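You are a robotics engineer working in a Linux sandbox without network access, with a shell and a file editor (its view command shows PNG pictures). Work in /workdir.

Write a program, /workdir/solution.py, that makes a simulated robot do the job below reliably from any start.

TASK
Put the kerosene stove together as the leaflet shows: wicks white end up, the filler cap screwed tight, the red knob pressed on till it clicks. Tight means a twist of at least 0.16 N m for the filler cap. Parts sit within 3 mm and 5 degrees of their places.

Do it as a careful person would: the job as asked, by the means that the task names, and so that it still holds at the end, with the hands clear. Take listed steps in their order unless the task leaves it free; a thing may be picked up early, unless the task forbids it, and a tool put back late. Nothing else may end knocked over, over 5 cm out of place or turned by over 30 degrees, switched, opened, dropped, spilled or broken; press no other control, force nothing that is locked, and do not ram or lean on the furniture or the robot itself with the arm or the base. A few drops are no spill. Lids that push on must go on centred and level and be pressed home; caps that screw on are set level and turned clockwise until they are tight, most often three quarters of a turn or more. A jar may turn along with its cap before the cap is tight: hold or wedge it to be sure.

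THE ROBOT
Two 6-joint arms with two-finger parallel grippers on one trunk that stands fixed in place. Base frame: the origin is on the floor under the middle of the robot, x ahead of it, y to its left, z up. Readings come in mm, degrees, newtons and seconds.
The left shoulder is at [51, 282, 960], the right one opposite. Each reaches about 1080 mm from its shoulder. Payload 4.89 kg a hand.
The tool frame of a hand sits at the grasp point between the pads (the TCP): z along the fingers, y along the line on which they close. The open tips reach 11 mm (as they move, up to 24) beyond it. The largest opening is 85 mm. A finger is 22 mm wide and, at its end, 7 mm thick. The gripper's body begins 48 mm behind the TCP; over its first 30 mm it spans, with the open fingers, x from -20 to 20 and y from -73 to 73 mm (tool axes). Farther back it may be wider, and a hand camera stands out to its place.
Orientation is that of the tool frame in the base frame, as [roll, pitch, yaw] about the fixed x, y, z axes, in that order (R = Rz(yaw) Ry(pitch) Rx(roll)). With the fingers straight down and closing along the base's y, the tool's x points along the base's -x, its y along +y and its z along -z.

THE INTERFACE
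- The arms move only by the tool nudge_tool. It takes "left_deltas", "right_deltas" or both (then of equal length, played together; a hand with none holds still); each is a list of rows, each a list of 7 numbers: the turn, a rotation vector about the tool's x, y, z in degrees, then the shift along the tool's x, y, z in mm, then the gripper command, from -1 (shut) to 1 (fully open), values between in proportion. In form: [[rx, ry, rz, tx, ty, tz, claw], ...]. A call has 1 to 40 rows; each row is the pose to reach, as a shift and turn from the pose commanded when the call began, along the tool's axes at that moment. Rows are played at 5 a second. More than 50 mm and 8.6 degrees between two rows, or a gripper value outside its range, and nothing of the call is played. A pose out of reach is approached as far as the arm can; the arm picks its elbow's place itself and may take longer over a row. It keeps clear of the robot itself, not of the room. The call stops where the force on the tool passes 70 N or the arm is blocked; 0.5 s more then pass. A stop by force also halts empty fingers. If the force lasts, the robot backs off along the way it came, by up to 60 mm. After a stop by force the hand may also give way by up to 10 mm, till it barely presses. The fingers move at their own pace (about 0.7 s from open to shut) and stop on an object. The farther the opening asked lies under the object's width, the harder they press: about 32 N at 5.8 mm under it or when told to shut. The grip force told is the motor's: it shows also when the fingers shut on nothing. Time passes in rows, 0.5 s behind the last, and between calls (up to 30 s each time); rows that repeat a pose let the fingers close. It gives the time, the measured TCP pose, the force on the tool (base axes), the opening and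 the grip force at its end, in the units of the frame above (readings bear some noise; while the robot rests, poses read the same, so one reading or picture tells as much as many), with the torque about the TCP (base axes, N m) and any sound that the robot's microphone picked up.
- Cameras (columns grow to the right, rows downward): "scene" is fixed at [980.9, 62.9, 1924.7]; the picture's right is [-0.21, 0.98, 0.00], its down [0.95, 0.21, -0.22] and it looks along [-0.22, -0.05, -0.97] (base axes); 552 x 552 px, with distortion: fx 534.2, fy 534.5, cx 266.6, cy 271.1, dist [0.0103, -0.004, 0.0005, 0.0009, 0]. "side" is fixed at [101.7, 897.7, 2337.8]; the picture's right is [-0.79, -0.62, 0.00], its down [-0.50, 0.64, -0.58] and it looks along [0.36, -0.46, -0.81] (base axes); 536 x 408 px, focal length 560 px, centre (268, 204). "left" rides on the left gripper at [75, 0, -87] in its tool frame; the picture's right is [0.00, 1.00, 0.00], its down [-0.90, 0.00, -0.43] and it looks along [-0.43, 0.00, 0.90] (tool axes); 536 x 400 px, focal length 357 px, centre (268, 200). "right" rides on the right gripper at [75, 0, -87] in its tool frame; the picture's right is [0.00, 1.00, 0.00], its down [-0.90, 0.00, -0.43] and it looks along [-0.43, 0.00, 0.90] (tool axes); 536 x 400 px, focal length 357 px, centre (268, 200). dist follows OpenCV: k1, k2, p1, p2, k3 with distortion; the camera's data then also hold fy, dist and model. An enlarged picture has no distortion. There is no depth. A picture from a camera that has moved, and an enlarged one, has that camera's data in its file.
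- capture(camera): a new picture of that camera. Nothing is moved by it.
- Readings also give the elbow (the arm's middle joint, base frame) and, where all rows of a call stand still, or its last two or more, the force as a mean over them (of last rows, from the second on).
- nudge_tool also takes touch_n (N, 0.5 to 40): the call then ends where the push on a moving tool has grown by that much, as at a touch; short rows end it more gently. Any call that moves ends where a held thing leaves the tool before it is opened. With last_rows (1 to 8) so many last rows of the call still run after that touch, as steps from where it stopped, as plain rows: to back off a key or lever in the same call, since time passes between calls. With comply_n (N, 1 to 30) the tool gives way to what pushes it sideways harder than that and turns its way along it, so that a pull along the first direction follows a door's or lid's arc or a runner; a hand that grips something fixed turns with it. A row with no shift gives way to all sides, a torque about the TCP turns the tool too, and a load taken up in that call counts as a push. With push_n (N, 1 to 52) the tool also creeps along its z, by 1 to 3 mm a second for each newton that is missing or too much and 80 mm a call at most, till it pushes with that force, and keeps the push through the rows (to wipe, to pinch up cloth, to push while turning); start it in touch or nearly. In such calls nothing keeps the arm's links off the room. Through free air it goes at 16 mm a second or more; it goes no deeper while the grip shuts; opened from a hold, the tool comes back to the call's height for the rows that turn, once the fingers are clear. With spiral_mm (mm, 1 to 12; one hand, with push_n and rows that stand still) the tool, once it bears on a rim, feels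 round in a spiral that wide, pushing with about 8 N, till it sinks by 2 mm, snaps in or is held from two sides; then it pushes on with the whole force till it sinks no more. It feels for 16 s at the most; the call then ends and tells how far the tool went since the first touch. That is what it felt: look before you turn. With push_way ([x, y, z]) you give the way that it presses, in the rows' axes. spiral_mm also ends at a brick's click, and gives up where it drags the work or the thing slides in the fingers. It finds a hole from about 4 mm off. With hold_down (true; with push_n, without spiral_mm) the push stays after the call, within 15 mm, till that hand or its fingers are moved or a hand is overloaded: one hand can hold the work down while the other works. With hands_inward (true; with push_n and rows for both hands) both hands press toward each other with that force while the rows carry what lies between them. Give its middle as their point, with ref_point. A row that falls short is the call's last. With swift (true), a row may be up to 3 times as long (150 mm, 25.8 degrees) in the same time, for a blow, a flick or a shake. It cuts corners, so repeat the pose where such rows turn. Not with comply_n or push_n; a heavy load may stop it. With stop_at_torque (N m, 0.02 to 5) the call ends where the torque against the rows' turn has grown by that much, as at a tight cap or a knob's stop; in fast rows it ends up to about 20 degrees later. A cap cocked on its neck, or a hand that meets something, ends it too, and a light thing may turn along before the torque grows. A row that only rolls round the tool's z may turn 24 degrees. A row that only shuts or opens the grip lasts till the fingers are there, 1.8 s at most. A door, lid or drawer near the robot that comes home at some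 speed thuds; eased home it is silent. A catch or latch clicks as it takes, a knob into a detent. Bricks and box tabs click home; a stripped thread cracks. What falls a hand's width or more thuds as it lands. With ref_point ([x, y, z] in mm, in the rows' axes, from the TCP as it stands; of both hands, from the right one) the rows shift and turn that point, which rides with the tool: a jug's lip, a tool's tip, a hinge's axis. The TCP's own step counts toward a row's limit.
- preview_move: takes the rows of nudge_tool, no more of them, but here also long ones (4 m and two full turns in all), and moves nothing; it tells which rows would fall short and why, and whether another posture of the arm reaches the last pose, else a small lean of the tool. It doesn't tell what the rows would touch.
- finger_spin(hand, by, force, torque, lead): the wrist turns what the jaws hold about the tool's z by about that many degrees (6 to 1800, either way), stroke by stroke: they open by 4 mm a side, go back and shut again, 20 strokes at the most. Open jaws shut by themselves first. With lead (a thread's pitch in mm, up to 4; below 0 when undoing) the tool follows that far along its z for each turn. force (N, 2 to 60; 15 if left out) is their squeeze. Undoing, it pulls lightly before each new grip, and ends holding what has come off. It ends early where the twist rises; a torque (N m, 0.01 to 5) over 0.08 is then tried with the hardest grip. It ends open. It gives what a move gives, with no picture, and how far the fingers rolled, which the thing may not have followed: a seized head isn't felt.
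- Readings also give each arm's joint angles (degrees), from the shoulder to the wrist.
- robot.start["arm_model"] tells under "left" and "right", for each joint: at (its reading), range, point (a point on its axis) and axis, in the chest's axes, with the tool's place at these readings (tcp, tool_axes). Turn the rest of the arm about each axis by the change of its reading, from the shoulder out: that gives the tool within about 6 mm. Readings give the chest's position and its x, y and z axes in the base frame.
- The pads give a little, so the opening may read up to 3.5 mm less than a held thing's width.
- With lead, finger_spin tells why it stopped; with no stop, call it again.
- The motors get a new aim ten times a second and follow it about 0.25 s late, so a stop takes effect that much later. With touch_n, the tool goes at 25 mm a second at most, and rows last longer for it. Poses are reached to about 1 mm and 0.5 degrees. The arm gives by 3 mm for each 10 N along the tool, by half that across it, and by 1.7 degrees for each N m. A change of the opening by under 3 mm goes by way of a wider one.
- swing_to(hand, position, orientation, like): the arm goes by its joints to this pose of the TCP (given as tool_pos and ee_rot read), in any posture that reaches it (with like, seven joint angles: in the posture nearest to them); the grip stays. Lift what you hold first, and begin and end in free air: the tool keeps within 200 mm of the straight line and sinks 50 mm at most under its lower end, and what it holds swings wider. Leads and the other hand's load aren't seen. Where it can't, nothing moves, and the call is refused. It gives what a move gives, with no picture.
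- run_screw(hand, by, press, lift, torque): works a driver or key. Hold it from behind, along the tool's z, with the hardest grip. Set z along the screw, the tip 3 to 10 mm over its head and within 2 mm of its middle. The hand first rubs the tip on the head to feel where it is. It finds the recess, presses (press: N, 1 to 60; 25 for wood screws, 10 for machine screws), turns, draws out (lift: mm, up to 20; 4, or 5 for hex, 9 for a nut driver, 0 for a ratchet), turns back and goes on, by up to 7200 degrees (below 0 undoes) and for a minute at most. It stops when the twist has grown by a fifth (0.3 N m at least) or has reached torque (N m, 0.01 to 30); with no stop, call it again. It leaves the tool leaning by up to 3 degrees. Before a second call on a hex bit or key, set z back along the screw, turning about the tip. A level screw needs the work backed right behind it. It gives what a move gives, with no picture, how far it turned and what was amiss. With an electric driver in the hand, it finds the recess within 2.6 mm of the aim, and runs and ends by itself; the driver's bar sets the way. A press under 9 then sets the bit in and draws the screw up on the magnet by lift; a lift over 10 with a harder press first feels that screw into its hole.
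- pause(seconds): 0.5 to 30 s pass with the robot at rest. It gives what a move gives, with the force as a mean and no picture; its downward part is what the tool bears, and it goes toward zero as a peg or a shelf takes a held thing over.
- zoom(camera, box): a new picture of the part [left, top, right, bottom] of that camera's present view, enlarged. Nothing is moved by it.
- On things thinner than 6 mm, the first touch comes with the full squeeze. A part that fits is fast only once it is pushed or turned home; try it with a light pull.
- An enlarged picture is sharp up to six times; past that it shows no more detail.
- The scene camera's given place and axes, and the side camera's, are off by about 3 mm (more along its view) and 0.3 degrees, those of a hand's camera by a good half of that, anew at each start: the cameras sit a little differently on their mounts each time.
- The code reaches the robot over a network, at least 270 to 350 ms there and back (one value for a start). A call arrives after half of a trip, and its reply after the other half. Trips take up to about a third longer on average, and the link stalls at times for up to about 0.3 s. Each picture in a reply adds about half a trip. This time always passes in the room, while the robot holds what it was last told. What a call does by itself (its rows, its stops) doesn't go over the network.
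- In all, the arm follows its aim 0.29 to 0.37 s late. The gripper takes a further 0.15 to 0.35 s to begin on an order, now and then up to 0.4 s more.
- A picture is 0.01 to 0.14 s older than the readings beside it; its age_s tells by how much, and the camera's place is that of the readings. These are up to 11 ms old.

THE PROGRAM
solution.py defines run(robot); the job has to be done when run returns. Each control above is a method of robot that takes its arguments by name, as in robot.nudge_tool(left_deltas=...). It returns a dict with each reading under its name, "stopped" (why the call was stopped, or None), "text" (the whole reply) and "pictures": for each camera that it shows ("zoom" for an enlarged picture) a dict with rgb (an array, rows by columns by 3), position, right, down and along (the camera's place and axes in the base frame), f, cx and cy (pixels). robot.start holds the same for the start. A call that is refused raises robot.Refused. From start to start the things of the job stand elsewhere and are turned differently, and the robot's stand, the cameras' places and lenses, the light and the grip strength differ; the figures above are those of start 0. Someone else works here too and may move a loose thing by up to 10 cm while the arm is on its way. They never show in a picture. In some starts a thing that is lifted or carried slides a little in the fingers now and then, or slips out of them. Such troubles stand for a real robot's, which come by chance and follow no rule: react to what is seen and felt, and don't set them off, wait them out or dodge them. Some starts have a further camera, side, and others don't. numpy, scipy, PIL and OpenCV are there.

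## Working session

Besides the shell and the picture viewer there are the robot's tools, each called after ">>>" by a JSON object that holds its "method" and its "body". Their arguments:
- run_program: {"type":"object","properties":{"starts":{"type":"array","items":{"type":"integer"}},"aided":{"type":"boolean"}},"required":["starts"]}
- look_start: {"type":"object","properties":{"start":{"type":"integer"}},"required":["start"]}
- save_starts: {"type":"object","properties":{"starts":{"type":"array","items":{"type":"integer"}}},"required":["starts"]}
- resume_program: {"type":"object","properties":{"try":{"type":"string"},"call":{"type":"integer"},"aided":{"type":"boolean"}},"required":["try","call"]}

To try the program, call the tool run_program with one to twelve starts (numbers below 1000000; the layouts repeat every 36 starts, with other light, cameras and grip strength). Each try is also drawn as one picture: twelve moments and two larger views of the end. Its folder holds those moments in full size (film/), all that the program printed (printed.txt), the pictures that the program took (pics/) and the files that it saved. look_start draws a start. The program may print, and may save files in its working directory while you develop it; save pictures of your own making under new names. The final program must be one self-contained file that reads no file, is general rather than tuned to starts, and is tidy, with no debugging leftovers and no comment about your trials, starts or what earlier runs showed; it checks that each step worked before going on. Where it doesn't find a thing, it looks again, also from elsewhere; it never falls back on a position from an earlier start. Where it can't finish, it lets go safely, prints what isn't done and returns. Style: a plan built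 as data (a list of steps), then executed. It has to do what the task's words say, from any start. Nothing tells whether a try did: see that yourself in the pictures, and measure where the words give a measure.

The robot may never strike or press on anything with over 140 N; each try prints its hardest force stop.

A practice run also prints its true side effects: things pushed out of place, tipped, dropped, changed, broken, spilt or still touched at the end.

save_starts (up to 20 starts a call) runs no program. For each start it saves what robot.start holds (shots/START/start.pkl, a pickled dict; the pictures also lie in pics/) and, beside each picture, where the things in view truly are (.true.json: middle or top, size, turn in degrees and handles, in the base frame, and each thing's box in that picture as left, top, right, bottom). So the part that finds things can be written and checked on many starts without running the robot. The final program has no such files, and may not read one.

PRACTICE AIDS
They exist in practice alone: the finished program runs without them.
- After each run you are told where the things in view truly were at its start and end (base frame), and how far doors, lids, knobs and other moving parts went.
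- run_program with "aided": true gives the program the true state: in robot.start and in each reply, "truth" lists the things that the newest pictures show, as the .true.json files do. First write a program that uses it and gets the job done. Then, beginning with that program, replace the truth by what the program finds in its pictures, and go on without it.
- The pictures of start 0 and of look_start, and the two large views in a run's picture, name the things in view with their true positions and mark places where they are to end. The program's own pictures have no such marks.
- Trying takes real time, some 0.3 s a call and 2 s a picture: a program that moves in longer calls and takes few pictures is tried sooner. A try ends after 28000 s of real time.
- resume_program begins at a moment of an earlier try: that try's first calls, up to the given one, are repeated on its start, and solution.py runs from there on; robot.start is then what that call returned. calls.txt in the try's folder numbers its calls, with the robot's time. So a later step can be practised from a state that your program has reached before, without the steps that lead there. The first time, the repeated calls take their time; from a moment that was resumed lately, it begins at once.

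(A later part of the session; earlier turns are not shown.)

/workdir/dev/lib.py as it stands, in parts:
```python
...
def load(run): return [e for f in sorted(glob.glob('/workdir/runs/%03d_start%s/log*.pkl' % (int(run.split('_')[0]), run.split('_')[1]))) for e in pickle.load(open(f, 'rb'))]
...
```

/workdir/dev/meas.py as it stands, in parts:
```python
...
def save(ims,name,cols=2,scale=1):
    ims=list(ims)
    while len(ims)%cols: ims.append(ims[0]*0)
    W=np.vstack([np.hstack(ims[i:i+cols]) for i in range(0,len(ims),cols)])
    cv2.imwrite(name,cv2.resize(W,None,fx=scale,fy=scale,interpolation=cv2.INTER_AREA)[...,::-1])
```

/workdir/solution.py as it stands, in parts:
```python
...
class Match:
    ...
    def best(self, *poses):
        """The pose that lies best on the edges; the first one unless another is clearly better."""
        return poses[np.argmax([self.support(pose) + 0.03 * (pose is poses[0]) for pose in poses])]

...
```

>>> {"method": "run_program", "body": {"starts": [284,288,293,294,295,296,297,298,299,300,301,302]}}

```text
start 284: the program ran to its end; ended at 1049 s after 450 calls; force stops 0; side effects: none; picture: runs/053_start284/film.png
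truly, at the start (base frame, mm): stove tank middle [837.0, 99.0, 794.0], turned -86.0 degrees; wick middle [725.0, -80.0, 766.0], turned -94.0 degrees; wick middle [723.0, -116.0, 766.0], turned -94.0 degrees; wick middle [720.0, -152.0, 766.0], turned -94.0 degrees; wick middle [718.0, -188.0, 766.0], turned -94.0 degrees; wick middle [763.0, -83.0, 766.0], turned -94.0 degrees; wick middle [761.0, -119.0, 766.0], turned -94.0 degrees; wick middle [758.0, -155.0, 766.0], turned -94.0 degrees; wick middle [756.0, -191.0, 766.0], turned -94.0 degrees; inner chimney middle [920.0, -277.0, 777.0], turned 88.0 degrees; outer chimney middle [1074.0, -300.0, 787.0], turned -88.0 degrees; heat shield middle [892.0, -139.0, 795.0], turned -79.0 degrees; flame spreader middle [721.0, -375.0, 753.0], turned 163.0 degrees; stove post middle [701.0, 558.0, 818.0], turned -94.0 degrees; stove post middle [697.0, 512.0, 818.0], turned -94.0 degrees; stove post middle [694.0, 466.0, 818.0], turned -94.0 degrees
truly, at the end (base frame, mm): stove tank middle [745.0, 107.0, 794.0], turned -86.0 degrees; wick middle [711.0, 89.0, 846.0], turned -122.0 degrees; wick middle [733.0, 69.0, 846.0], turned -50.0 degrees; wick middle [780.0, 124.0, 846.0], turned -95.0 degrees; wick middle [757.0, 143.0, 846.0], turned -65.0 degrees; inner chimney middle [745.0, 107.0, 877.0], turned 151.0 degrees; outer chimney middle [745.0, 107.0, 872.0], turned -55.0 degrees; heat shield middle [745.0, 106.0, 870.0], turned -65.0 degrees; flame spreader middle [745.0, 107.0, 920.0], turned -164.0 degrees; stove post middle [668.0, 173.0, 888.0], turned -136.0 degrees; stove post middle [812.0, 184.0, 888.0], turned -126.0 degrees; stove post middle [822.0, 40.0, 888.0], turned -125.0 degrees; stove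 post middle [679.0, 29.0, 888.0], turned -126.0 degrees; pan support middle [746.0, 106.0, 961.0], turned 4.0 degrees; filler cap middle [738.0, 207.0, 826.0], turned -70.0 degrees; wick knob middle [645.0, 99.0, 831.0], turned -99.0 degrees
The stove is put together.

start 288: the program ran to its end; ended at 1030 s after 454 calls; force stops 0; side effects: none; picture: runs/053_start288/film.png
truly, at the start (base frame, mm): stove tank middle [841.0, 45.0, 794.0], turned -93.0 degrees; wick middle [658.0, -181.0, 766.0], turned -93.0 degrees; wick middle [657.0, -217.0, 766.0], turned -93.0 degrees; wick middle [655.0, -253.0, 766.0], turned -93.0 degrees; wick middle [653.0, -288.0, 766.0], turned -93.0 degrees; wick middle [696.0, -182.0, 766.0], turned -93.0 degrees; wick middle [695.0, -218.0, 766.0], turned -93.0 degrees; wick middle [693.0, -254.0, 766.0], turned -93.0 degrees; wick middle [691.0, -290.0, 766.0], turned -93.0 degrees; inner chimney middle [788.0, -356.0, 777.0], turned 46.0 degrees; outer chimney middle [955.0, -352.0, 787.0], turned -153.0 degrees; heat shield middle [948.0, -183.0, 795.0], turned -88.0 degrees; flame spreader middle [784.0, -260.0, 753.0], turned -93.0 degrees; stove post middle [674.0, 434.0, 818.0], turned -93.0 degrees; stove post middle [672.0, 388.0, 818.0], turned -93.0 degrees; stove post middle [670.0, 342.0, 818.0], turned -93.0 degrees
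truly, at the end (base frame, mm): stove tank middle [803.0, 22.0, 794.0], turned -92.0 degrees; wick middle [767.0, 8.0, 846.0], turned -122.0 degrees; wick middle [787.0, -14.0, 846.0], turned -62.0 degrees; wick middle [817.0, -14.0, 846.0], turned -123.0 degrees; wick middle [839.0, 6.0, 846.0], turned -100.0 degrees; wick middle [840.0, 35.0, 846.0], turned -85.0 degrees; wick middle [819.0, 58.0, 846.0], turned -71.0 degrees; wick middle [790.0, 58.0, 846.0], turned -113.0 degrees; wick middle [768.0, 39.0, 846.0], turned -33.0 degrees; inner chimney middle [803.0, 22.0, 877.0], turned 73.0 degrees; outer chimney middle [803.0, 22.0, 872.0], turned -125.0 degrees; heat shield middle [803.0, 21.0, 870.0], turned -60.0 degrees; flame spreader middle [803.0, 23.0, 920.0], turned -75.0 degrees; stove post middle [734.0, 96.0, 888.0], turned -121.0 degrees; stove post middle [878.0, 92.0, 888.0], turned -113.0 degrees; stove post middle [873.0, -53.0, 888.0], turned -123.0 degrees
The stove is put together.

start 293: the program ran to its end; ended at 1054 s after 453 calls; force stops 0; side effects: none; picture: runs/053_start293/film.png
truly, at the start (base frame, mm): stove tank middle [806.0, 94.0, 794.0], turned -92.0 degrees; wick middle [651.0, -131.0, 766.0], turned -89.0 degrees; wick middle [651.0, -167.0, 766.0], turned -89.0 degrees; wick middle [652.0, -203.0, 766.0], turned -89.0 degrees; wick middle [653.0, -239.0, 766.0], turned -89.0 degrees; wick middle [689.0, -130.0, 766.0], turned -89.0 degrees; wick middle [689.0, -166.0, 766.0], turned -89.0 degrees; wick middle [690.0, -202.0, 766.0], turned -89.0 degrees; wick middle [691.0, -238.0, 766.0], turned -89.0 degrees; inner chimney middle [893.0, -408.0, 777.0], turned -177.0 degrees;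 outer chimney middle [1061.0, -283.0, 787.0], turned 3.0 degrees; heat shield middle [858.0, -144.0, 795.0], turned -74.0 degrees; flame spreader middle [872.0, -296.0, 753.0], turned -19.0 degrees; stove post middle [696.0, 475.0, 818.0], turned -88.0 degrees; stove post middle [697.0, 429.0, 818.0], turned -88.0 degrees; stove post middle [698.0, 383.0, 818.0], turned -88.0 degrees
truly, at the end (base frame, mm): stove tank middle [770.0, 80.0, 794.0], turned -90.0 degrees; wick middle [734.0, 65.0, 846.0], turned -111.0 degrees; wick middle [755.0, 44.0, 846.0], turned -57.0 degrees; wick middle [806.0, 95.0, 846.0], turned -101.0 degrees; wick middle [786.0, 116.0, 846.0], turned -60.0 degrees; inner chimney middle [770.0, 80.0, 877.0], turned -137.0 degrees; outer chimney middle [770.0, 79.0, 872.0], turned 31.0 degrees; heat shield middle [770.0, 80.0, 870.0], turned -55.0 degrees; flame spreader middle [770.0, 81.0, 920.0], turned 11.0 degrees; stove post middle [699.0, 152.0, 888.0], turned -119.0 degrees; stove post middle [843.0, 152.0, 888.0], turned -111.0 degrees; stove post middle [842.0, 7.0, 888.0], turned -121.0 degrees; stove post middle [698.0, 7.0, 888.0], turned -110.0 degrees; pan support middle [769.0, 80.0, 961.0], turned 0.0 degrees; filler cap middle [771.0, 181.0, 826.0], turned 94.0 degrees; wick knob middle [669.0, 80.0, 831.0], turned 124.0 degrees
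The stove is put together.

start 294: the program ran to its end; ended at 1060 s after 460 calls; force stops 0; side effects: none; picture: runs/053_start294/film.png
truly, at the start (base frame, mm): stove tank middle [908.0, 39.0, 794.0], turned -91.0 degrees; wick middle [702.0, -187.0, 766.0], turned -85.0 degrees; wick middle [705.0, -223.0, 766.0], turned -85.0 degrees; wick middle [708.0, -259.0, 766.0], turned -85.0 degrees; wick middle [711.0, -295.0, 766.0], turned -85.0 degrees; wick middle [740.0, -184.0, 766.0], turned -85.0 degrees; wick middle [743.0, -220.0, 766.0], turned -85.0 degrees; wick middle [746.0, -256.0, 766.0], turned -85.0 degrees; wick middle [749.0, -292.0, 766.0], turned -85.0 degrees; inner chimney middle [883.0, -417.0, 777.0], turned 173.0 degrees; outer chimney middle [1028.0, -386.0, 787.0], turned 176.0 degrees; heat shield middle [960.0, -182.0, 795.0], turned -90.0 degrees; flame spreader middle [834.0, -199.0, 753.0], turned -104.0 degrees; stove post middle [746.0, 468.0, 818.0], turned -103.0 degrees; stove post middle [736.0, 423.0, 818.0], turned -103.0 degrees; stove post middle [726.0, 378.0, 818.0], turned -103.0 degrees
truly, at the end (base frame, mm): stove tank middle [817.0, 9.0, 794.0], turned -90.0 degrees; wick middle [781.0, -5.0, 846.0], turned -120.0 degrees; wick middle [801.0, -27.0, 846.0], turned -150.0 degrees; wick middle [852.0, 24.0, 846.0], turned -16.0 degrees; wick middle [831.0, 45.0, 846.0], turned -60.0 degrees; inner chimney middle [817.0, 8.0, 877.0], turned -158.0 degrees; outer chimney middle [818.0, 9.0, 872.0], turned -172.0 degrees; heat shield middle [817.0, 8.0, 870.0], turned -70.0 degrees; flame spreader middle [817.0, 8.0, 920.0], turned -93.0 degrees; stove post middle [745.0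, 81.0, 888.0], turned -140.0 degrees; stove post middle [889.0, 82.0, 888.0], turned -129.0 degrees; stove post middle [889.0, -63.0, 888.0], turned -128.0 degrees; stove post middle [744.0, -63.0, 888.0], turned -131.0 degrees; pan support middle [817.0, 9.0, 961.0], turned -90.0 degrees; filler cap middle [817.0, 110.0, 826.0], turned -67.0 degrees; wick knob middle [716.0, 9.0, 831.0], turned 112.0 degrees
The stove is put together.

start 295: the program ran to its end; ended at 1159 s after 484 calls; force stops 0; side effects: none; picture: runs/053_start295/film.png
truly, at the start (base frame, mm): stove tank middle [882.0, 119.0, 794.0], turned -98.0 degrees; wick middle [711.0, -90.0, 766.0], turned -74.0 degrees; wick middle [721.0, -124.0, 766.0], turned -74.0 degrees; wick middle [731.0, -159.0, 766.0], turned -74.0 degrees; wick middle [741.0, -194.0, 766.0], turned -74.0 degrees; wick middle [747.0, -79.0, 766.0], turned -74.0 degrees; wick middle [757.0, -114.0, 766.0], turned -74.0 degrees; wick middle [767.0, -148.0, 766.0], turned -74.0 degrees; wick middle [777.0, -183.0, 766.0], turned -74.0 degrees; inner chimney middle [825.0, -276.0, 777.0], turned -122.0 degrees; outer chimney middle [996.0, -299.0, 787.0], turned -5.0 degrees; heat shield middle [923.0, -130.0, 795.0], turned -100.0 degrees; flame spreader middle [697.0, -307.0, 753.0], turned -77.0 degrees; stove post middle [686.0, 403.0, 818.0], turned -97.0 degrees; stove post middle [681.0, 358.0, 818.0], turned -97.0 degrees; stove post middle [675.0, 312.0, 818.0], turned -97.0 degrees
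truly, at the end (base frame, mm): stove tank middle [782.0, 105.0, 794.0], turned -96.0 degrees; wick middle [816.0, 86.0, 846.0], turned -26.0 degrees; wick middle [793.0, 67.0, 846.0], turned -55.0 degrees; wick middle [771.0, 142.0, 846.0], turned -26.0 degrees; wick middle [748.0, 123.0, 846.0], turned -23.0 degrees; inner chimney middle [783.0, 105.0, 877.0], turned -99.0 degrees; outer chimney middle [783.0, 104.0, 872.0], turned 11.0 degrees; heat shield middle [781.0, 105.0, 870.0], turned -75.0 degrees; flame spreader middle [784.0, 105.0, 920.0], turned -53.0 degrees; stove post middle [718.0, 184.0, 888.0], turned -116.0 degrees; stove post middle [861.0, 169.0, 888.0], turned -107.0 degrees; stove post middle [846.0, 25.0, 888.0], turned -117.0 degrees; stove post middle [703.0, 41.0, 888.0], turned -95.0 degrees; pan support middle [782.0, 104.0, 961.0], turned -6.0 degrees; filler cap middle [793.0, 205.0, 826.0], turned 79.0 degrees; wick knob middle [682.0, 115.0, 831.0], turned 1.0 degrees
The stove is put together.

start 296: the program ran to its end; ended at 1115 s after 492 calls; force stops 0; side effects: none; picture: runs/053_start296/film.png
truly, at the start (base frame, mm): stove tank middle [931.0, 171.0, 794.0], turned 179.0 degrees; wick middle [711.0, -140.0, 766.0], turned -64.0 degrees; wick middle [726.0, -173.0, 766.0], turned -64.0 degrees; wick middle [742.0, -205.0, 766.0], turned -64.0 degrees; wick middle [757.0, -237.0, 766.0], turned -64.0 degrees; wick middle [745.0, -124.0, 766.0], turned -64.0 degrees; wick middle [761.0, -156.0, 766.0], turned -64.0 degrees; wick middle [776.0, -189.0, 766.0], turned -64.0 degrees; wick middle [792.0, -221.0, 766.0], turned -64.0 degrees; inner chimney middle [774.0, -318.0, 777.0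], turned -68.0 degrees; outer chimney middle [982.0, -316.0, 787.0], turned -152.0 degrees; heat shield middle [989.0, -108.0, 795.0], turned 15.0 degrees; flame spreader middle [679.0, -362.0, 753.0], turned 112.0 degrees; stove post middle [695.0, 557.0, 818.0], turned -94.0 degrees; stove post middle [692.0, 511.0, 818.0], turned -94.0 degrees; stove post middle [688.0, 465.0, 818.0], turned -94.0 degrees
truly, at the end (base frame, mm): stove tank middle [804.0, 47.0, 794.0], turned -140.0 degrees; wick middle [815.0, 9.0, 846.0], turned -19.0 degrees; wick middle [786.0, 12.0, 846.0], turned -59.0 degrees; wick middle [822.0, 81.0, 846.0], turned -93.0 degrees; wick middle [792.0, 83.0, 846.0], turned -50.0 degrees; inner chimney middle [804.0, 46.0, 877.0], turned -49.0 degrees; outer chimney middle [804.0, 47.0, 872.0], turned -133.0 degrees; heat shield middle [805.0, 46.0, 870.0], turned 34.0 degrees; flame spreader middle [804.0, 45.0, 920.0], turned 146.0 degrees; stove post middle [814.0, 148.0, 888.0], turned -130.0 degrees; stove post middle [906.0, 37.0, 888.0], turned -127.0 degrees; stove post middle [795.0, -55.0, 888.0], turned -129.0 degrees; stove post middle [702.0, 56.0, 888.0], turned -121.0 degrees; pan support middle [803.0, 47.0, 961.0], turned 130.0 degrees; filler cap middle [882.0, 111.0, 826.0], turned -102.0 degrees; wick knob middle [739.0, 124.0, 831.0], turned 140.0 degrees
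set the flame spreader on: the flame spreader slipped out of the fingers
The stove is put together.

start 297: the program ran to its end; ended at 1349 s after 563 calls; force stops 0; side effects: none; picture: runs/053_start297/film.png
truly, at the start (base frame, mm): stove tank middle [854.0, 89.0, 794.0], turned -91.0 degrees; wick middle [719.0, -79.0, 766.0], turned -104.0 degrees; wick middle [710.0, -114.0, 766.0], turned -104.0 degrees; wick middle [701.0, -149.0, 766.0], turned -104.0 degrees; wick middle [692.0, -184.0, 766.0], turned -104.0 degrees; wick middle [756.0, -89.0, 766.0], turned -104.0 degrees; wick middle [747.0, -123.0, 766.0], turned -104.0 degrees; wick middle [738.0, -158.0, 766.0], turned -104.0 degrees; wick middle [729.0, -193.0, 766.0], turned -104.0 degrees; inner chimney middle [652.0, -294.0, 777.0], turned 28.0 degrees; outer chimney middle [833.0, -417.0, 787.0], turned -68.0 degrees; heat shield middle [941.0, -171.0, 795.0], turned -77.0 degrees; flame spreader middle [774.0, -278.0, 753.0], turned -114.0 degrees; stove post middle [675.0, 462.0, 818.0], turned -88.0 degrees; stove post middle [676.0, 416.0, 818.0], turned -88.0 degrees; stove post middle [678.0, 370.0, 818.0], turned -88.0 degrees
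truly, at the end (base frame, mm): stove tank middle [745.0, 105.0, 794.0], turned -89.0 degrees; wick middle [760.0, 69.0, 846.0], turned -110.0 degrees; wick middle [781.0, 90.0, 846.0], turned -79.0 degrees; wick middle [730.0, 140.0, 846.0], turned -113.0 degrees; wick middle [710.0, 120.0, 846.0], turned -50.0 degrees; inner chimney middle [745.0, 105.0, 877.0], turned 68.0 degrees; outer chimney middle [744.0, 105.0, 872.0], turned -22.0 degrees; heat shield middle [746.0, 105.0, 870.0], turned -45.0 degrees; flame spreader middle [745.0, 105.0, 920.0], turned -84.0 degrees; stove post middle [672.0, 176.0, 888.0], turned -108.0 degrees; stove post middle [816.0, 178.0, 888.0], turned -110.0 degrees; stove post middle [818.0, 33.0, 888.0], turned -120.0 degrees; stove post middle [674.0, 32.0, 888.0], turned -110.0 degrees; pan support middle [746.0, 105.0, 961.0], turned -179.0 degrees; filler cap middle [744.0, 206.0, 826.0], turned -16.0 degrees; post block middle [677.0, 393.0, 755.0], turned -88.0 degrees
set the inner chimney on: the inner chimney slipped out of the fingers
set the heat shield on: the heat shield slipped out of the fingers
set the heat shield on: the heat shield slipped out of the fingers
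set the heat shield on: the heat shield slipped out of the fingers
The stove is put together.

start 298: the program ran to its end; ended at 1033 s after 448 calls; force stops 0; side effects: none; picture: runs/053_start298/film.png
truly, at the start (base frame, mm): stove tank middle [835.0, -44.0, 794.0], turned -98.0 degrees; wick middle [653.0, -257.0, 766.0], turned -80.0 degrees; wick middle [659.0, -292.0, 766.0], turned -80.0 degrees; wick middle [666.0, -328.0, 766.0], turned -80.0 degrees; wick middle [672.0, -363.0, 766.0], turned -80.0 degrees; wick middle [690.0, -250.0, 766.0], turned -80.0 degrees; wick middle [696.0, -285.0, 766.0], turned -80.0 degrees; wick middle [703.0, -321.0, 766.0], turned -80.0 degrees; wick middle [709.0, -356.0, 766.0], turned -80.0 degrees; inner chimney middle [823.0, -404.0, 777.0], turned 109.0 degrees; outer chimney middle [953.0, -496.0, 787.0], turned -84.0 degrees; heat shield middle [956.0, -304.0, 795.0], turned -91.0 degrees; flame spreader middle [821.0, -245.0, 753.0], turned 164.0 degrees; stove post middle [692.0, 320.0, 818.0], turned -89.0 degrees; stove post middle [692.0, 274.0, 818.0], turned -89.0 degrees; stove post middle [693.0, 228.0, 818.0], turned -89.0 degrees
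truly, at the end (base frame, mm): stove tank middle [807.0, -25.0, 794.0], turned -99.0 degrees; wick middle [769.0, -33.0, 846.0], turned -19.0 degrees; wick middle [786.0, -58.0, 846.0], turned -69.0 degrees; wick middle [845.0, -16.0, 846.0], turned -19.0 degrees; wick middle [840.0, -45.0, 846.0], turned -19.0 degrees; wick middle [826.0, 9.0, 846.0], turned -79.0 degrees; wick middle [798.0, 13.0, 846.0], turned -19.0 degrees; inner chimney middle [807.0, -25.0, 877.0], turned 141.0 degrees; outer chimney middle [806.0, -24.0, 872.0], turned -61.0 degrees; heat shield middle [807.0, -24.0, 870.0], turned -71.0 degrees; flame spreader middle [808.0, -25.0, 920.0], turned -174.0 degrees; stove post middle [746.0, 58.0, 888.0], turned -109.0 degrees; stove post middle [889.0, 36.0, 888.0], turned -109.0 degrees; stove post middle [867.0, -107.0, 888.0], turned -109.0 degrees; stove post middle [724.0, -85.0, 888.0], turned -109.0 degrees; pan support middle [807.0, -25.0, 961.0], turned 171.0 degrees
The stove is put together.

start 299: the program ran to its end; ended at 1141 s after 509 calls; force stops 0; side effects: none; picture: runs/053_start299/film.png
truly, at the start (base frame, mm): stove tank middle [900.0, 50.0, 794.0], turned -90.0 degrees; wick middle [735.0, -175.0, 766.0], turned -81.0 degrees; wick middle [741.0, -211.0, 766.0], turned -81.0 degrees; wick middle [747.0, -246.0, 766.0], turned -81.0 degrees; wick middle [752.0, -282.0, 766.0], turned -81.0 degrees; wick middle [773.0, -169.0, 766.0], turned -81.0 degrees; wick middle [779.0, -205.0, 766.0], turned -81.0 degrees; wick middle [784.0, -240.0, 766.0], turned -81.0 degrees; wick middle [790.0, -276.0, 766.0], turned -81.0 degrees; inner chimney middle [876.0, -309.0, 777.0], turned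 -70.0 degrees; outer chimney middle [1019.0, -370.0, 787.0], turned 10.0 degrees; heat shield middle [1046.0, -194.0, 795.0], turned -86.0 degrees; flame spreader middle [721.0, -93.0, 753.0], turned -102.0 degrees; stove post middle [724.0, 407.0, 818.0], turned -95.0 degrees; stove post middle [720.0, 362.0, 818.0], turned -95.0 degrees; stove post middle [716.0, 316.0, 818.0], turned -95.0 degrees
truly, at the end (base frame, mm): stove tank middle [800.0, 83.0, 794.0], turned -70.0 degrees; wick middle [772.0, 57.0, 846.0], turned -70.0 degrees; wick middle [799.0, 44.0, 846.0], turned -29.0 degrees; wick middle [829.0, 110.0, 846.0], turned 4.0 degrees; wick middle [801.0, 122.0, 846.0], turned -39.0 degrees; wick middle [773.0, 112.0, 846.0], turned -18.0 degrees; inner chimney middle [800.0, 84.0, 877.0], turned -40.0 degrees; outer chimney middle [801.0, 84.0, 872.0], turned 69.0 degrees; heat shield middle [800.0, 84.0, 870.0], turned -56.0 degrees; flame spreader middle [800.0, 83.0, 920.0], turned -94.0 degrees; stove post middle [708.0, 126.0, 888.0], turned -119.0 degrees; stove post middle [843.0, 176.0, 888.0], turned -110.0 degrees; stove post middle [893.0, 41.0, 888.0], turned -120.0 degrees; stove post middle [757.0, -9.0, 888.0], turned -109.0 degrees; pan support middle [801.0, 83.0, 961.0], turned -160.0 degrees; filler cap middle [765.0, 178.0, 826.0], turned 111.0 degrees
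The stove is put together.

start 300: the program ran to its end; ended at 1109 s after 467 calls; force stops 0; side effects: none; picture: runs/053_start300/film.png
truly, at the start (base frame, mm): stove tank middle [880.0, 42.0, 794.0], turned -87.0 degrees; wick middle [671.0, -151.0, 766.0], turned -79.0 degrees; wick middle [678.0, -186.0, 766.0], turned -79.0 degrees; wick middle [685.0, -222.0, 766.0], turned -79.0 degrees; wick middle [691.0, -257.0, 766.0], turned -79.0 degrees; wick middle [708.0, -144.0, 766.0], turned -79.0 degrees; wick middle [715.0, -179.0, 766.0], turned -79.0 degrees; wick middle [722.0, -214.0, 766.0], turned -79.0 degrees; wick middle [729.0, -250.0, 766.0], turned -79.0 degrees; inner chimney middle [780.0, -467.0, 777.0], turned 101.0 degrees; outer chimney middle [996.0, -366.0, 787.0], turned 79.0 degrees; heat shield middle [910.0, -182.0, 795.0], turned -90.0 degrees; flame spreader middle [811.0, -347.0, 753.0], turned -171.0 degrees; stove post middle [675.0, 470.0, 818.0], turned -93.0 degrees; stove post middle [672.0, 424.0, 818.0], turned -93.0 degrees; stove post middle [670.0, 379.0, 818.0], turned -93.0 degrees
truly, at the end (base frame, mm): stove tank middle [803.0, 27.0, 794.0], turned -87.0 degrees; wick middle [767.0, 10.0, 846.0], turned -67.0 degrees; wick middle [790.0, -9.0, 846.0], turned -53.0 degrees; wick middle [815.0, 64.0, 846.0], turned -83.0 degrees; wick middle [838.0, 44.0, 846.0], turned 14.0 degrees; inner chimney middle [804.0, 27.0, 877.0], turned 131.0 degrees; outer chimney middle [804.0, 28.0, 872.0], turned 92.0 degrees; heat shield middle [803.0, 28.0, 870.0], turned -77.0 degrees; flame spreader middle [804.0, 27.0, 920.0], turned -146.0 degrees; stove post middle [727.0, 95.0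, 888.0], turned -126.0 degrees; stove post middle [871.0, 104.0, 888.0], turned -126.0 degrees; stove post middle [879.0, -41.0, 888.0], turned -117.0 degrees; stove post middle [735.0, -49.0, 888.0], turned -129.0 degrees; pan support middle [804.0, 27.0, 961.0], turned -177.0 degrees; filler cap middle [797.0, 128.0, 826.0], turned 163.0 degrees; wick knob middle [702.0, 22.0, 831.0], turned 42.0 degrees
The stove is put together.

start 301: the program ran to its end; ended at 1245 s after 542 calls; force stops 0; side effects: none; picture: runs/053_start301/film.png
truly, at the start (base frame, mm): stove tank middle [882.0, -5.0, 794.0], turned 88.0 degrees; wick middle [671.0, -136.0, 766.0], turned -85.0 degrees; wick middle [674.0, -172.0, 766.0], turned -85.0 degrees; wick middle [677.0, -208.0, 766.0], turned -85.0 degrees; wick middle [680.0, -244.0, 766.0], turned -85.0 degrees; wick middle [709.0, -133.0, 766.0], turned -85.0 degrees; wick middle [712.0, -169.0, 766.0], turned -85.0 degrees; wick middle [715.0, -205.0, 766.0], turned -85.0 degrees; wick middle [718.0, -241.0, 766.0], turned -85.0 degrees; inner chimney middle [811.0, -462.0, 777.0], turned -78.0 degrees; outer chimney middle [966.0, -455.0, 787.0], turned 175.0 degrees; heat shield middle [989.0, -240.0, 795.0], turned 96.0 degrees; flame spreader middle [845.0, -340.0, 753.0], turned 119.0 degrees; stove post middle [676.0, 383.0, 818.0], turned -93.0 degrees; stove post middle [673.0, 337.0, 818.0], turned -93.0 degrees; stove post middle [671.0, 291.0, 818.0], turned -93.0 degrees
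truly, at the end (base frame, mm): stove tank middle [801.0, 34.0, 794.0], turned 89.0 degrees; wick middle [838.0, 48.0, 846.0], turned -55.0 degrees; wick middle [816.0, 69.0, 846.0], turned -61.0 degrees; wick middle [765.0, 20.0, 846.0], turned -32.0 degrees; wick middle [765.0, 49.0, 846.0], turned -114.0 degrees; wick middle [786.0, -2.0, 846.0], turned -129.0 degrees; inner chimney middle [802.0, 33.0, 877.0], turned -50.0 degrees; outer chimney middle [801.0, 34.0, 872.0], turned -131.0 degrees; heat shield middle [802.0, 34.0, 870.0], turned 123.0 degrees; flame spreader middle [801.0, 34.0, 920.0], turned 138.0 degrees; stove post middle [872.0, -40.0, 888.0], turned -124.0 degrees; stove post middle [727.0, -37.0, 888.0], turned -123.0 degrees; stove post middle [730.0, 107.0, 888.0], turned -101.0 degrees; stove post middle [875.0, 104.0, 888.0], turned -91.0 degrees; pan support middle [801.0, 34.0, 961.0], turned -91.0 degrees; filler cap middle [799.0, -67.0, 826.0], turned -161.0 degrees
put wick 6 in: the wick slipped out of the fingers
set the outer chimney on: the outer chimney slipped out of the fingers
The stove is put together.

start 302: the program ran to its end; ended at 1102 s after 469 calls; force stops 0; side effects: none; picture: runs/053_start302/film.png
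truly, at the start (base frame, mm): stove tank middle [930.0, 47.0, 794.0], turned -92.0 degrees; wick middle [710.0, -128.0, 766.0], turned -83.0 degrees; wick middle [714.0, -164.0, 766.0], turned -83.0 degrees; wick middle [719.0, -200.0, 766.0], turned -83.0 degrees; wick middle [723.0, -235.0, 766.0], turned -83.0 degrees; wick middle [747.0, -123.0, 766.0], turned -83.0 degrees; wick middle [752.0, -159.0, 766.0], turned -83.0 degrees; wick middle [756.0, -195.0, 766.0], turned -83.0 degrees; wick middle [761.0, -231.0, 766.0], turned -83.0 degrees; inner chimney middle [805.0, -451.0, 777.0], turned -112.0 degrees; outer chimney middle [965.0, -434.0, 787.0], turned 9.0 degrees; heat shield middle [1029.0, -232.0, 795.0], turned -2.0 degrees; flame spreader middle [867.0, -250.0, 753.0], turned -32.0 degrees; stove post middle [746.0, 448.0, 818.0], turned -92.0 degrees; stove post middle [744.0, 402.0, 818.0], turned -92.0 degrees; stove post middle [742.0, 356.0, 818.0], turned -92.0 degrees
truly, at the end (base frame, mm): stove tank middle [800.0, 51.0, 794.0], turned -71.0 degrees; wick middle [771.0, 25.0, 846.0], turned -121.0 degrees; wick middle [797.0, 12.0, 846.0], turned -144.0 degrees; wick middle [829.0, 76.0, 846.0], turned -11.0 degrees; wick middle [802.0, 90.0, 846.0], turned -61.0 degrees; inner chimney middle [800.0, 50.0, 877.0], turned -74.0 degrees; outer chimney middle [800.0, 51.0, 872.0], turned 37.0 degrees; heat shield middle [801.0, 51.0, 870.0], turned 35.0 degrees; flame spreader middle [799.0, 50.0, 920.0], turned -3.0 degrees; stove post middle [708.0, 96.0, 888.0], turned -121.0 degrees; stove post middle [845.0, 142.0, 888.0], turned -112.0 degrees; stove post middle [891.0, 6.0, 888.0], turned -127.0 degrees; stove post middle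 [754.0, -41.0, 888.0], turned -111.0 degrees; pan support middle [801.0, 50.0, 961.0], turned -71.0 degrees; filler cap middle [767.0, 146.0, 826.0], turned -99.0 degrees; wick knob middle [704.0, 18.0, 831.0], turned 63.0 degrees
The stove is put together.
```

```bash
cd /workdir; cmp solution.py runs/053_start302/solution.py && echo "same as ran"; grep -nE "open\(|pickle|truth|TODO|start [0-9]|print\(" solution.py; python -m pyflakes solution.py 2>&1 | head -5; python - <<'E'
from PIL import Image, ImageDraw
import glob,json,numpy as np
T={284:(745,107,-86),288:(803,22,-92),293:(770,80,-90),294:(817,9,-90),295:(782,105,-96),296:(804,47,-140),297:(745,105,-89),298:(807,-25,-99),299:(800,83,-70),300:(803,27,-87),301:(801,34,89),302:(800,51,-71)}
o=Image.new('RGB',(1600,1200)); w=Image.new('RGB',(1280,960))
for k,(s,(x,y,t)) in enumerate(T.items()):
    i=Image.open(f'runs/053_start{s}/film/'+sorted(__import__('os').listdir(f'runs/053_start{s}/film'))[-1]).convert('RGB'); i.thumbnail((400,400)); ImageDraw.Draw(i).text((4,4),str(s),fill='yellow'); o.paste(i,(k%4*400,k//4*400))
    a=np.radians(t+22.5+45*np.arange(8)); best=(-1e9,)
    ring=lambda a,r,z:np.c_[x+r*np.cos(a),y+r*np.sin(a),np.full(8,z)]
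    for j in sorted(glob.glob(f'runs/053_start{s}/pics/*.json')):
        c=json.load(open(j))
        if 'position' not in c or c['position'][2]>1500: continue
        def pr(P):
            d=P-c['position']; z=d@c['along']; return np.c_[c['cx']+c['f']*(d@c['right'])/z,c['cy']+c['f']*(d@c['down'])/z].astype(int)
        p=pr(ring(a,39,863))
        if p.min()<2 or (p>[533,397]).any(): continue
        im=Image.open(j[:-4]+'png').convert('RGB'); g=np.array(im)[...,2].astype(float); sc=g[p[:,1],p[:,0]].min()-g[tuple(p.mean(0).astype(int)[::-1])]
        if sc>best[0]: best=(sc,im,p)
    _,im,p=best; m=p.mean(0); r=np.ptp(p,axis=0).max()*0.9
    i=im.crop((*(m-r).astype(int),*(m+r).astype(int))).resize((320,320)).rotate(180); ImageDraw.Draw(i).text((4,4),str(s),fill='yellow'); w.paste(i,(k%4*320,k//4*320))
o.save('/tmp/v.png'); w.save('/tmp/w.png')
E
```

```text
same as ran
1626:                print(f'{step.title}: {trouble}')
1651:                print(f'letting go: {trouble}')
2187:            print('Not done: ' + '; '.join(rest.title for rest in PLAN[index:]))
2189:    print('The stove is put together.')
python3.13: No module named pyflakes
```

View /tmp/v.png

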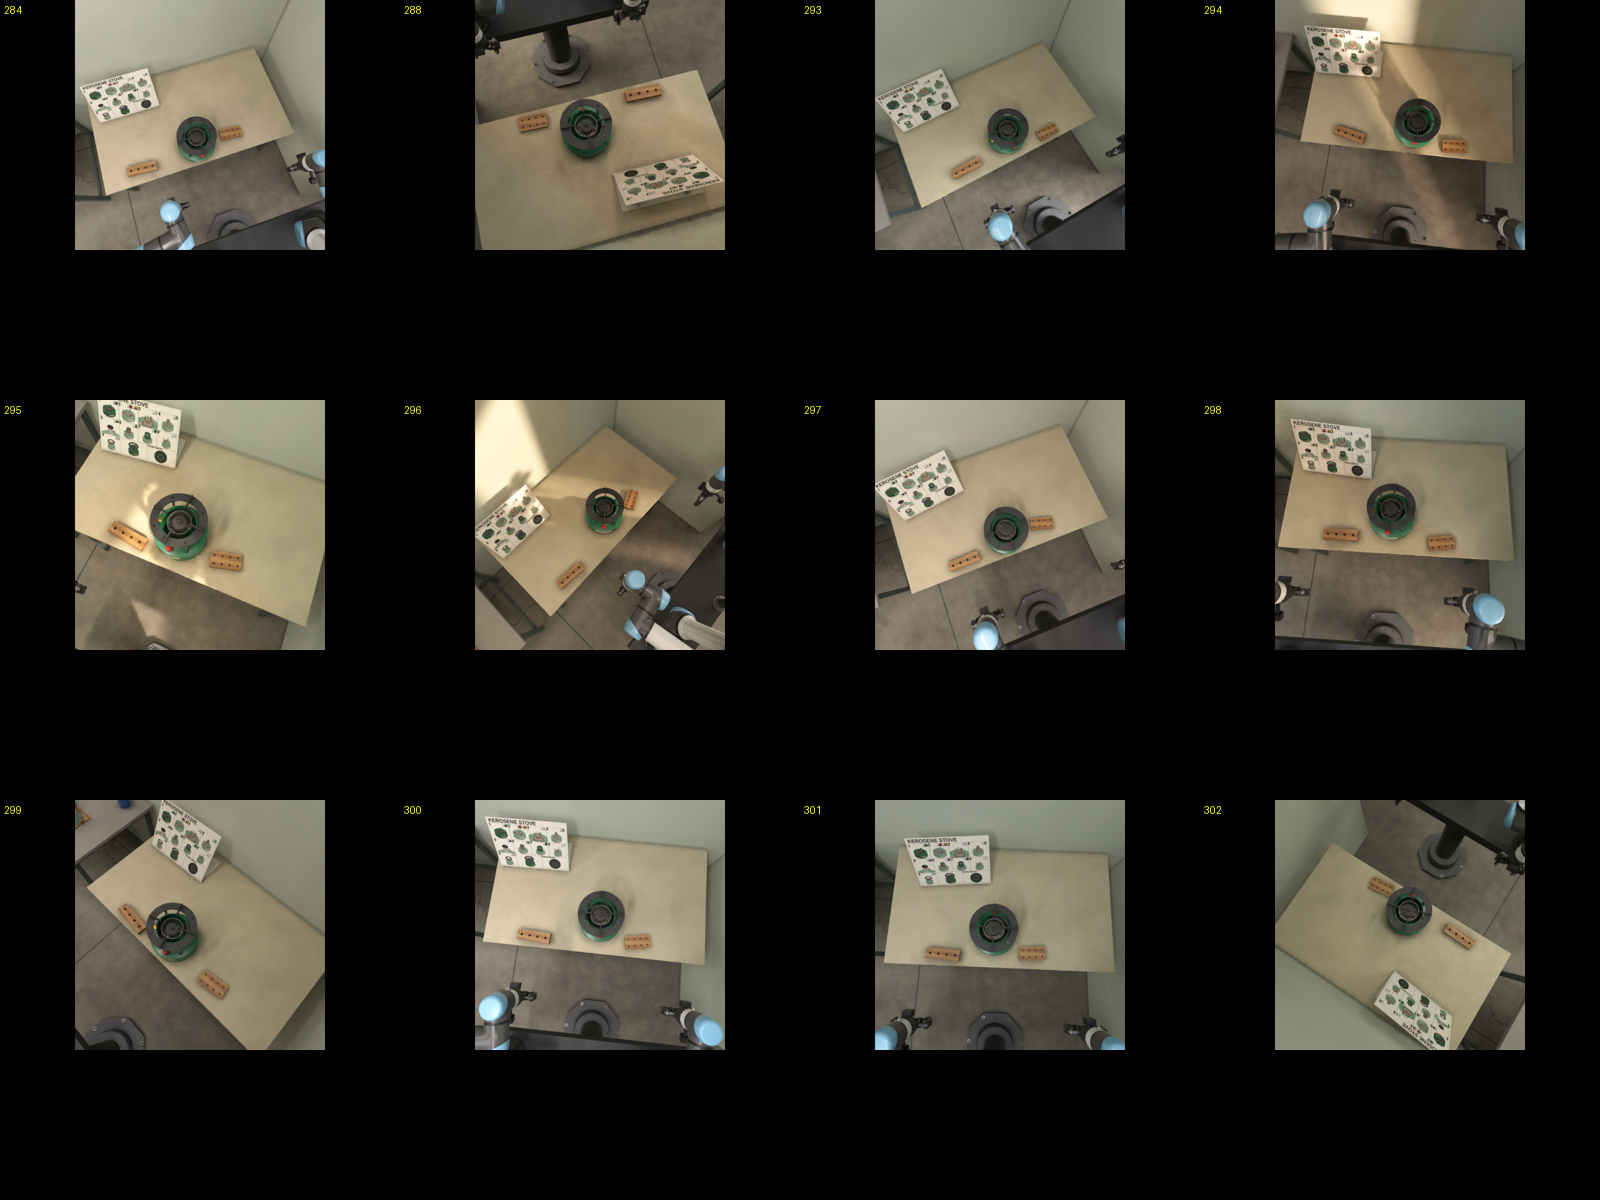

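View /tmp/w.png

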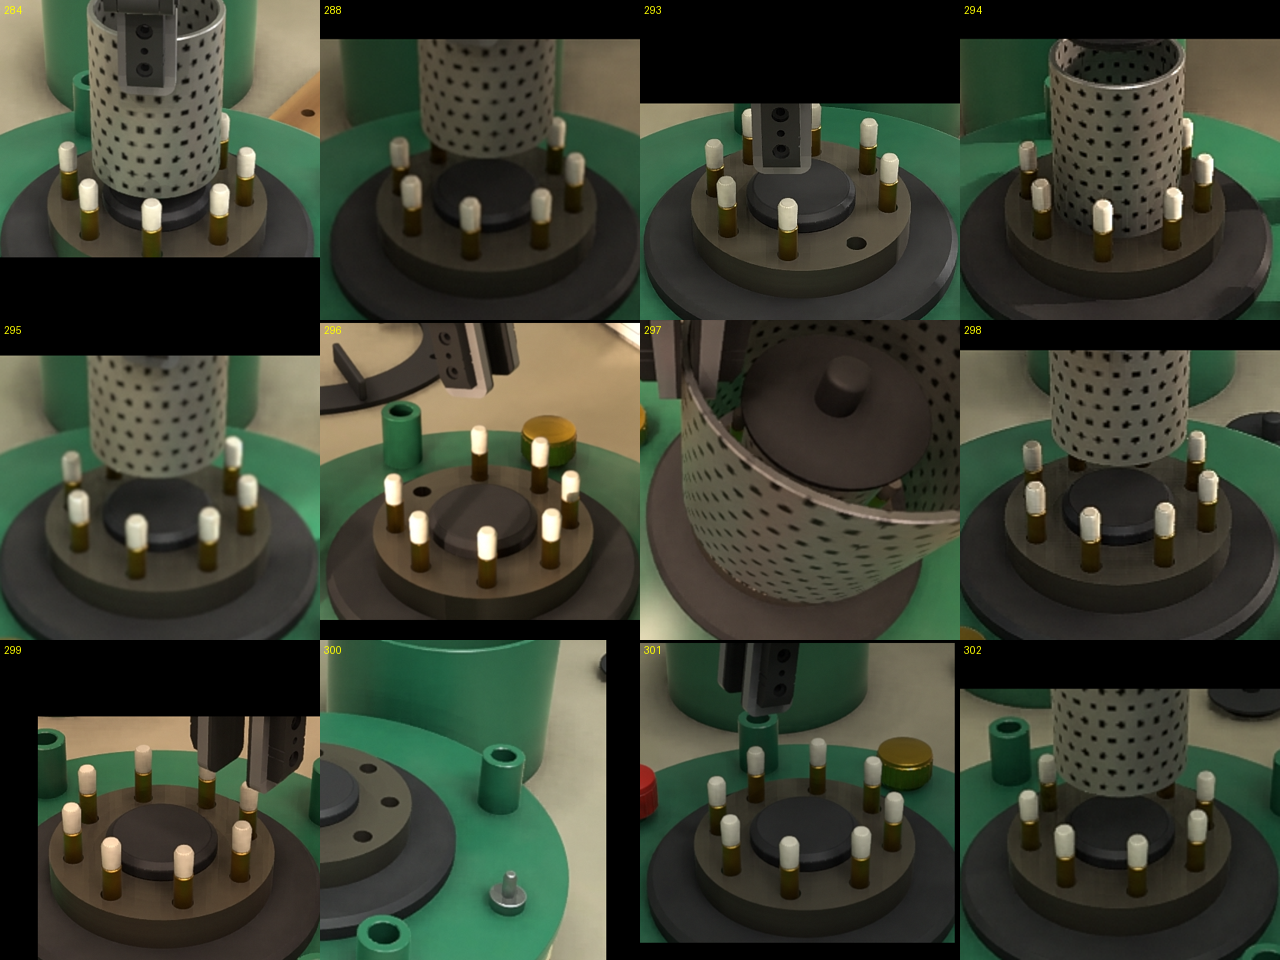

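```bash
cd /workdir; python - <<'E'
from PIL import Image, ImageDraw
import glob,json,numpy as np
T={284:(745,107,-86),288:(803,22,-92),293:(770,80,-90),294:(817,9,-90),295:(782,105,-96),296:(804,47,-140),297:(745,105,-89),298:(807,-25,-99),299:(800,83,-70),300:(803,27,-87),301:(801,34,89),302:(800,51,-71)}
w=Image.new('RGB',(1280,960))
for k,(s,(x,y,t)) in enumerate(T.items()):
    a=np.radians(t+22.5+45*np.arange(8)); best=(-1e9,)
    ring=lambda z:np.c_[x+39*np.cos(a),y+39*np.sin(a),np.full(8,z)]
    for j in sorted(glob.glob(f'runs/053_start{s}/pics/*.json')):
        c=json.load(open(j))
        if 'position' not in c or c['position'][2]>1500: continue
        def pr(P):
            d=P-c['position']; z=d@c['along']; return np.c_[c['cx']+c['f']*(d@c['right'])/z,c['cy']+c['f']*(d@c['down'])/z].astype(int)
        p,q=pr(ring(863)),pr(ring(847))
        if min(p.min(),q.min())<9 or (np.r_[p,q]>[526,390]).any(): continue
        im=Image.open(j[:-4]+'png').convert('RGB'); g=np.log(np.array(im)[...,2]+8.)
        sc=max((g[p[:,1]+v,p[:,0]+u]-g[q[:,1]+v,q[:,0]+u]).min()+g[p[:,1]+v,p[:,0]+u].min() for u in range(-8,9,4) for v in range(-8,9,4))
        if sc>best[0]: best=(sc,im,p)
    _,im,p=best; m=p.mean(0); r=np.ptp(p,axis=0).max()*0.9
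    i=im.crop((*(m-r).astype(int),*(m+r).astype(int))).resize((320,320)).rotate(180); ImageDraw.Draw(i).text((4,4),str(s),fill='yellow'); w.paste(i,(k%4*320,k//4*320))
w.save('/tmp/w.png')
E
```

```text
(no output)
```

View /tmp/w.png

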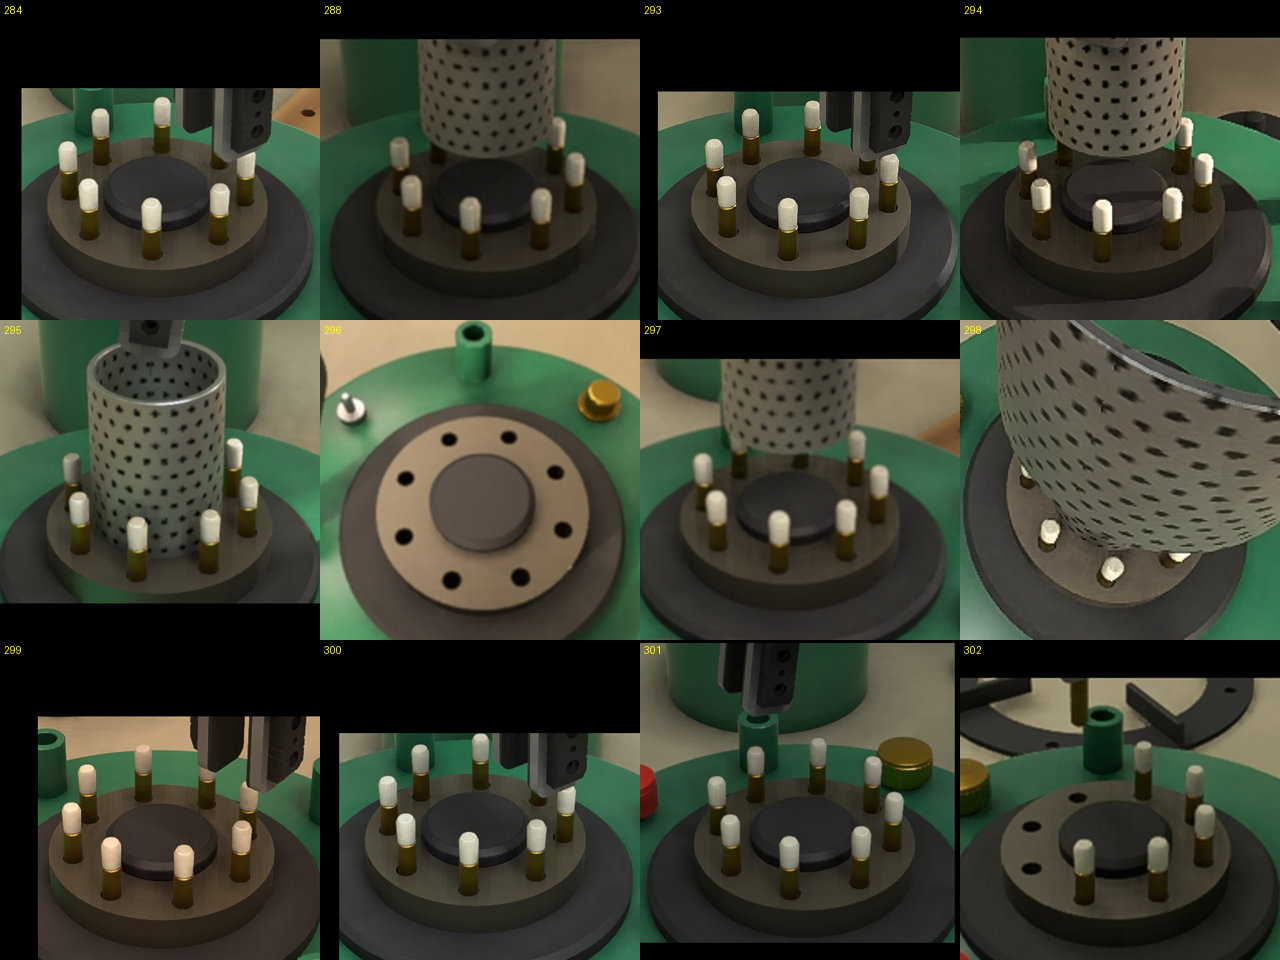

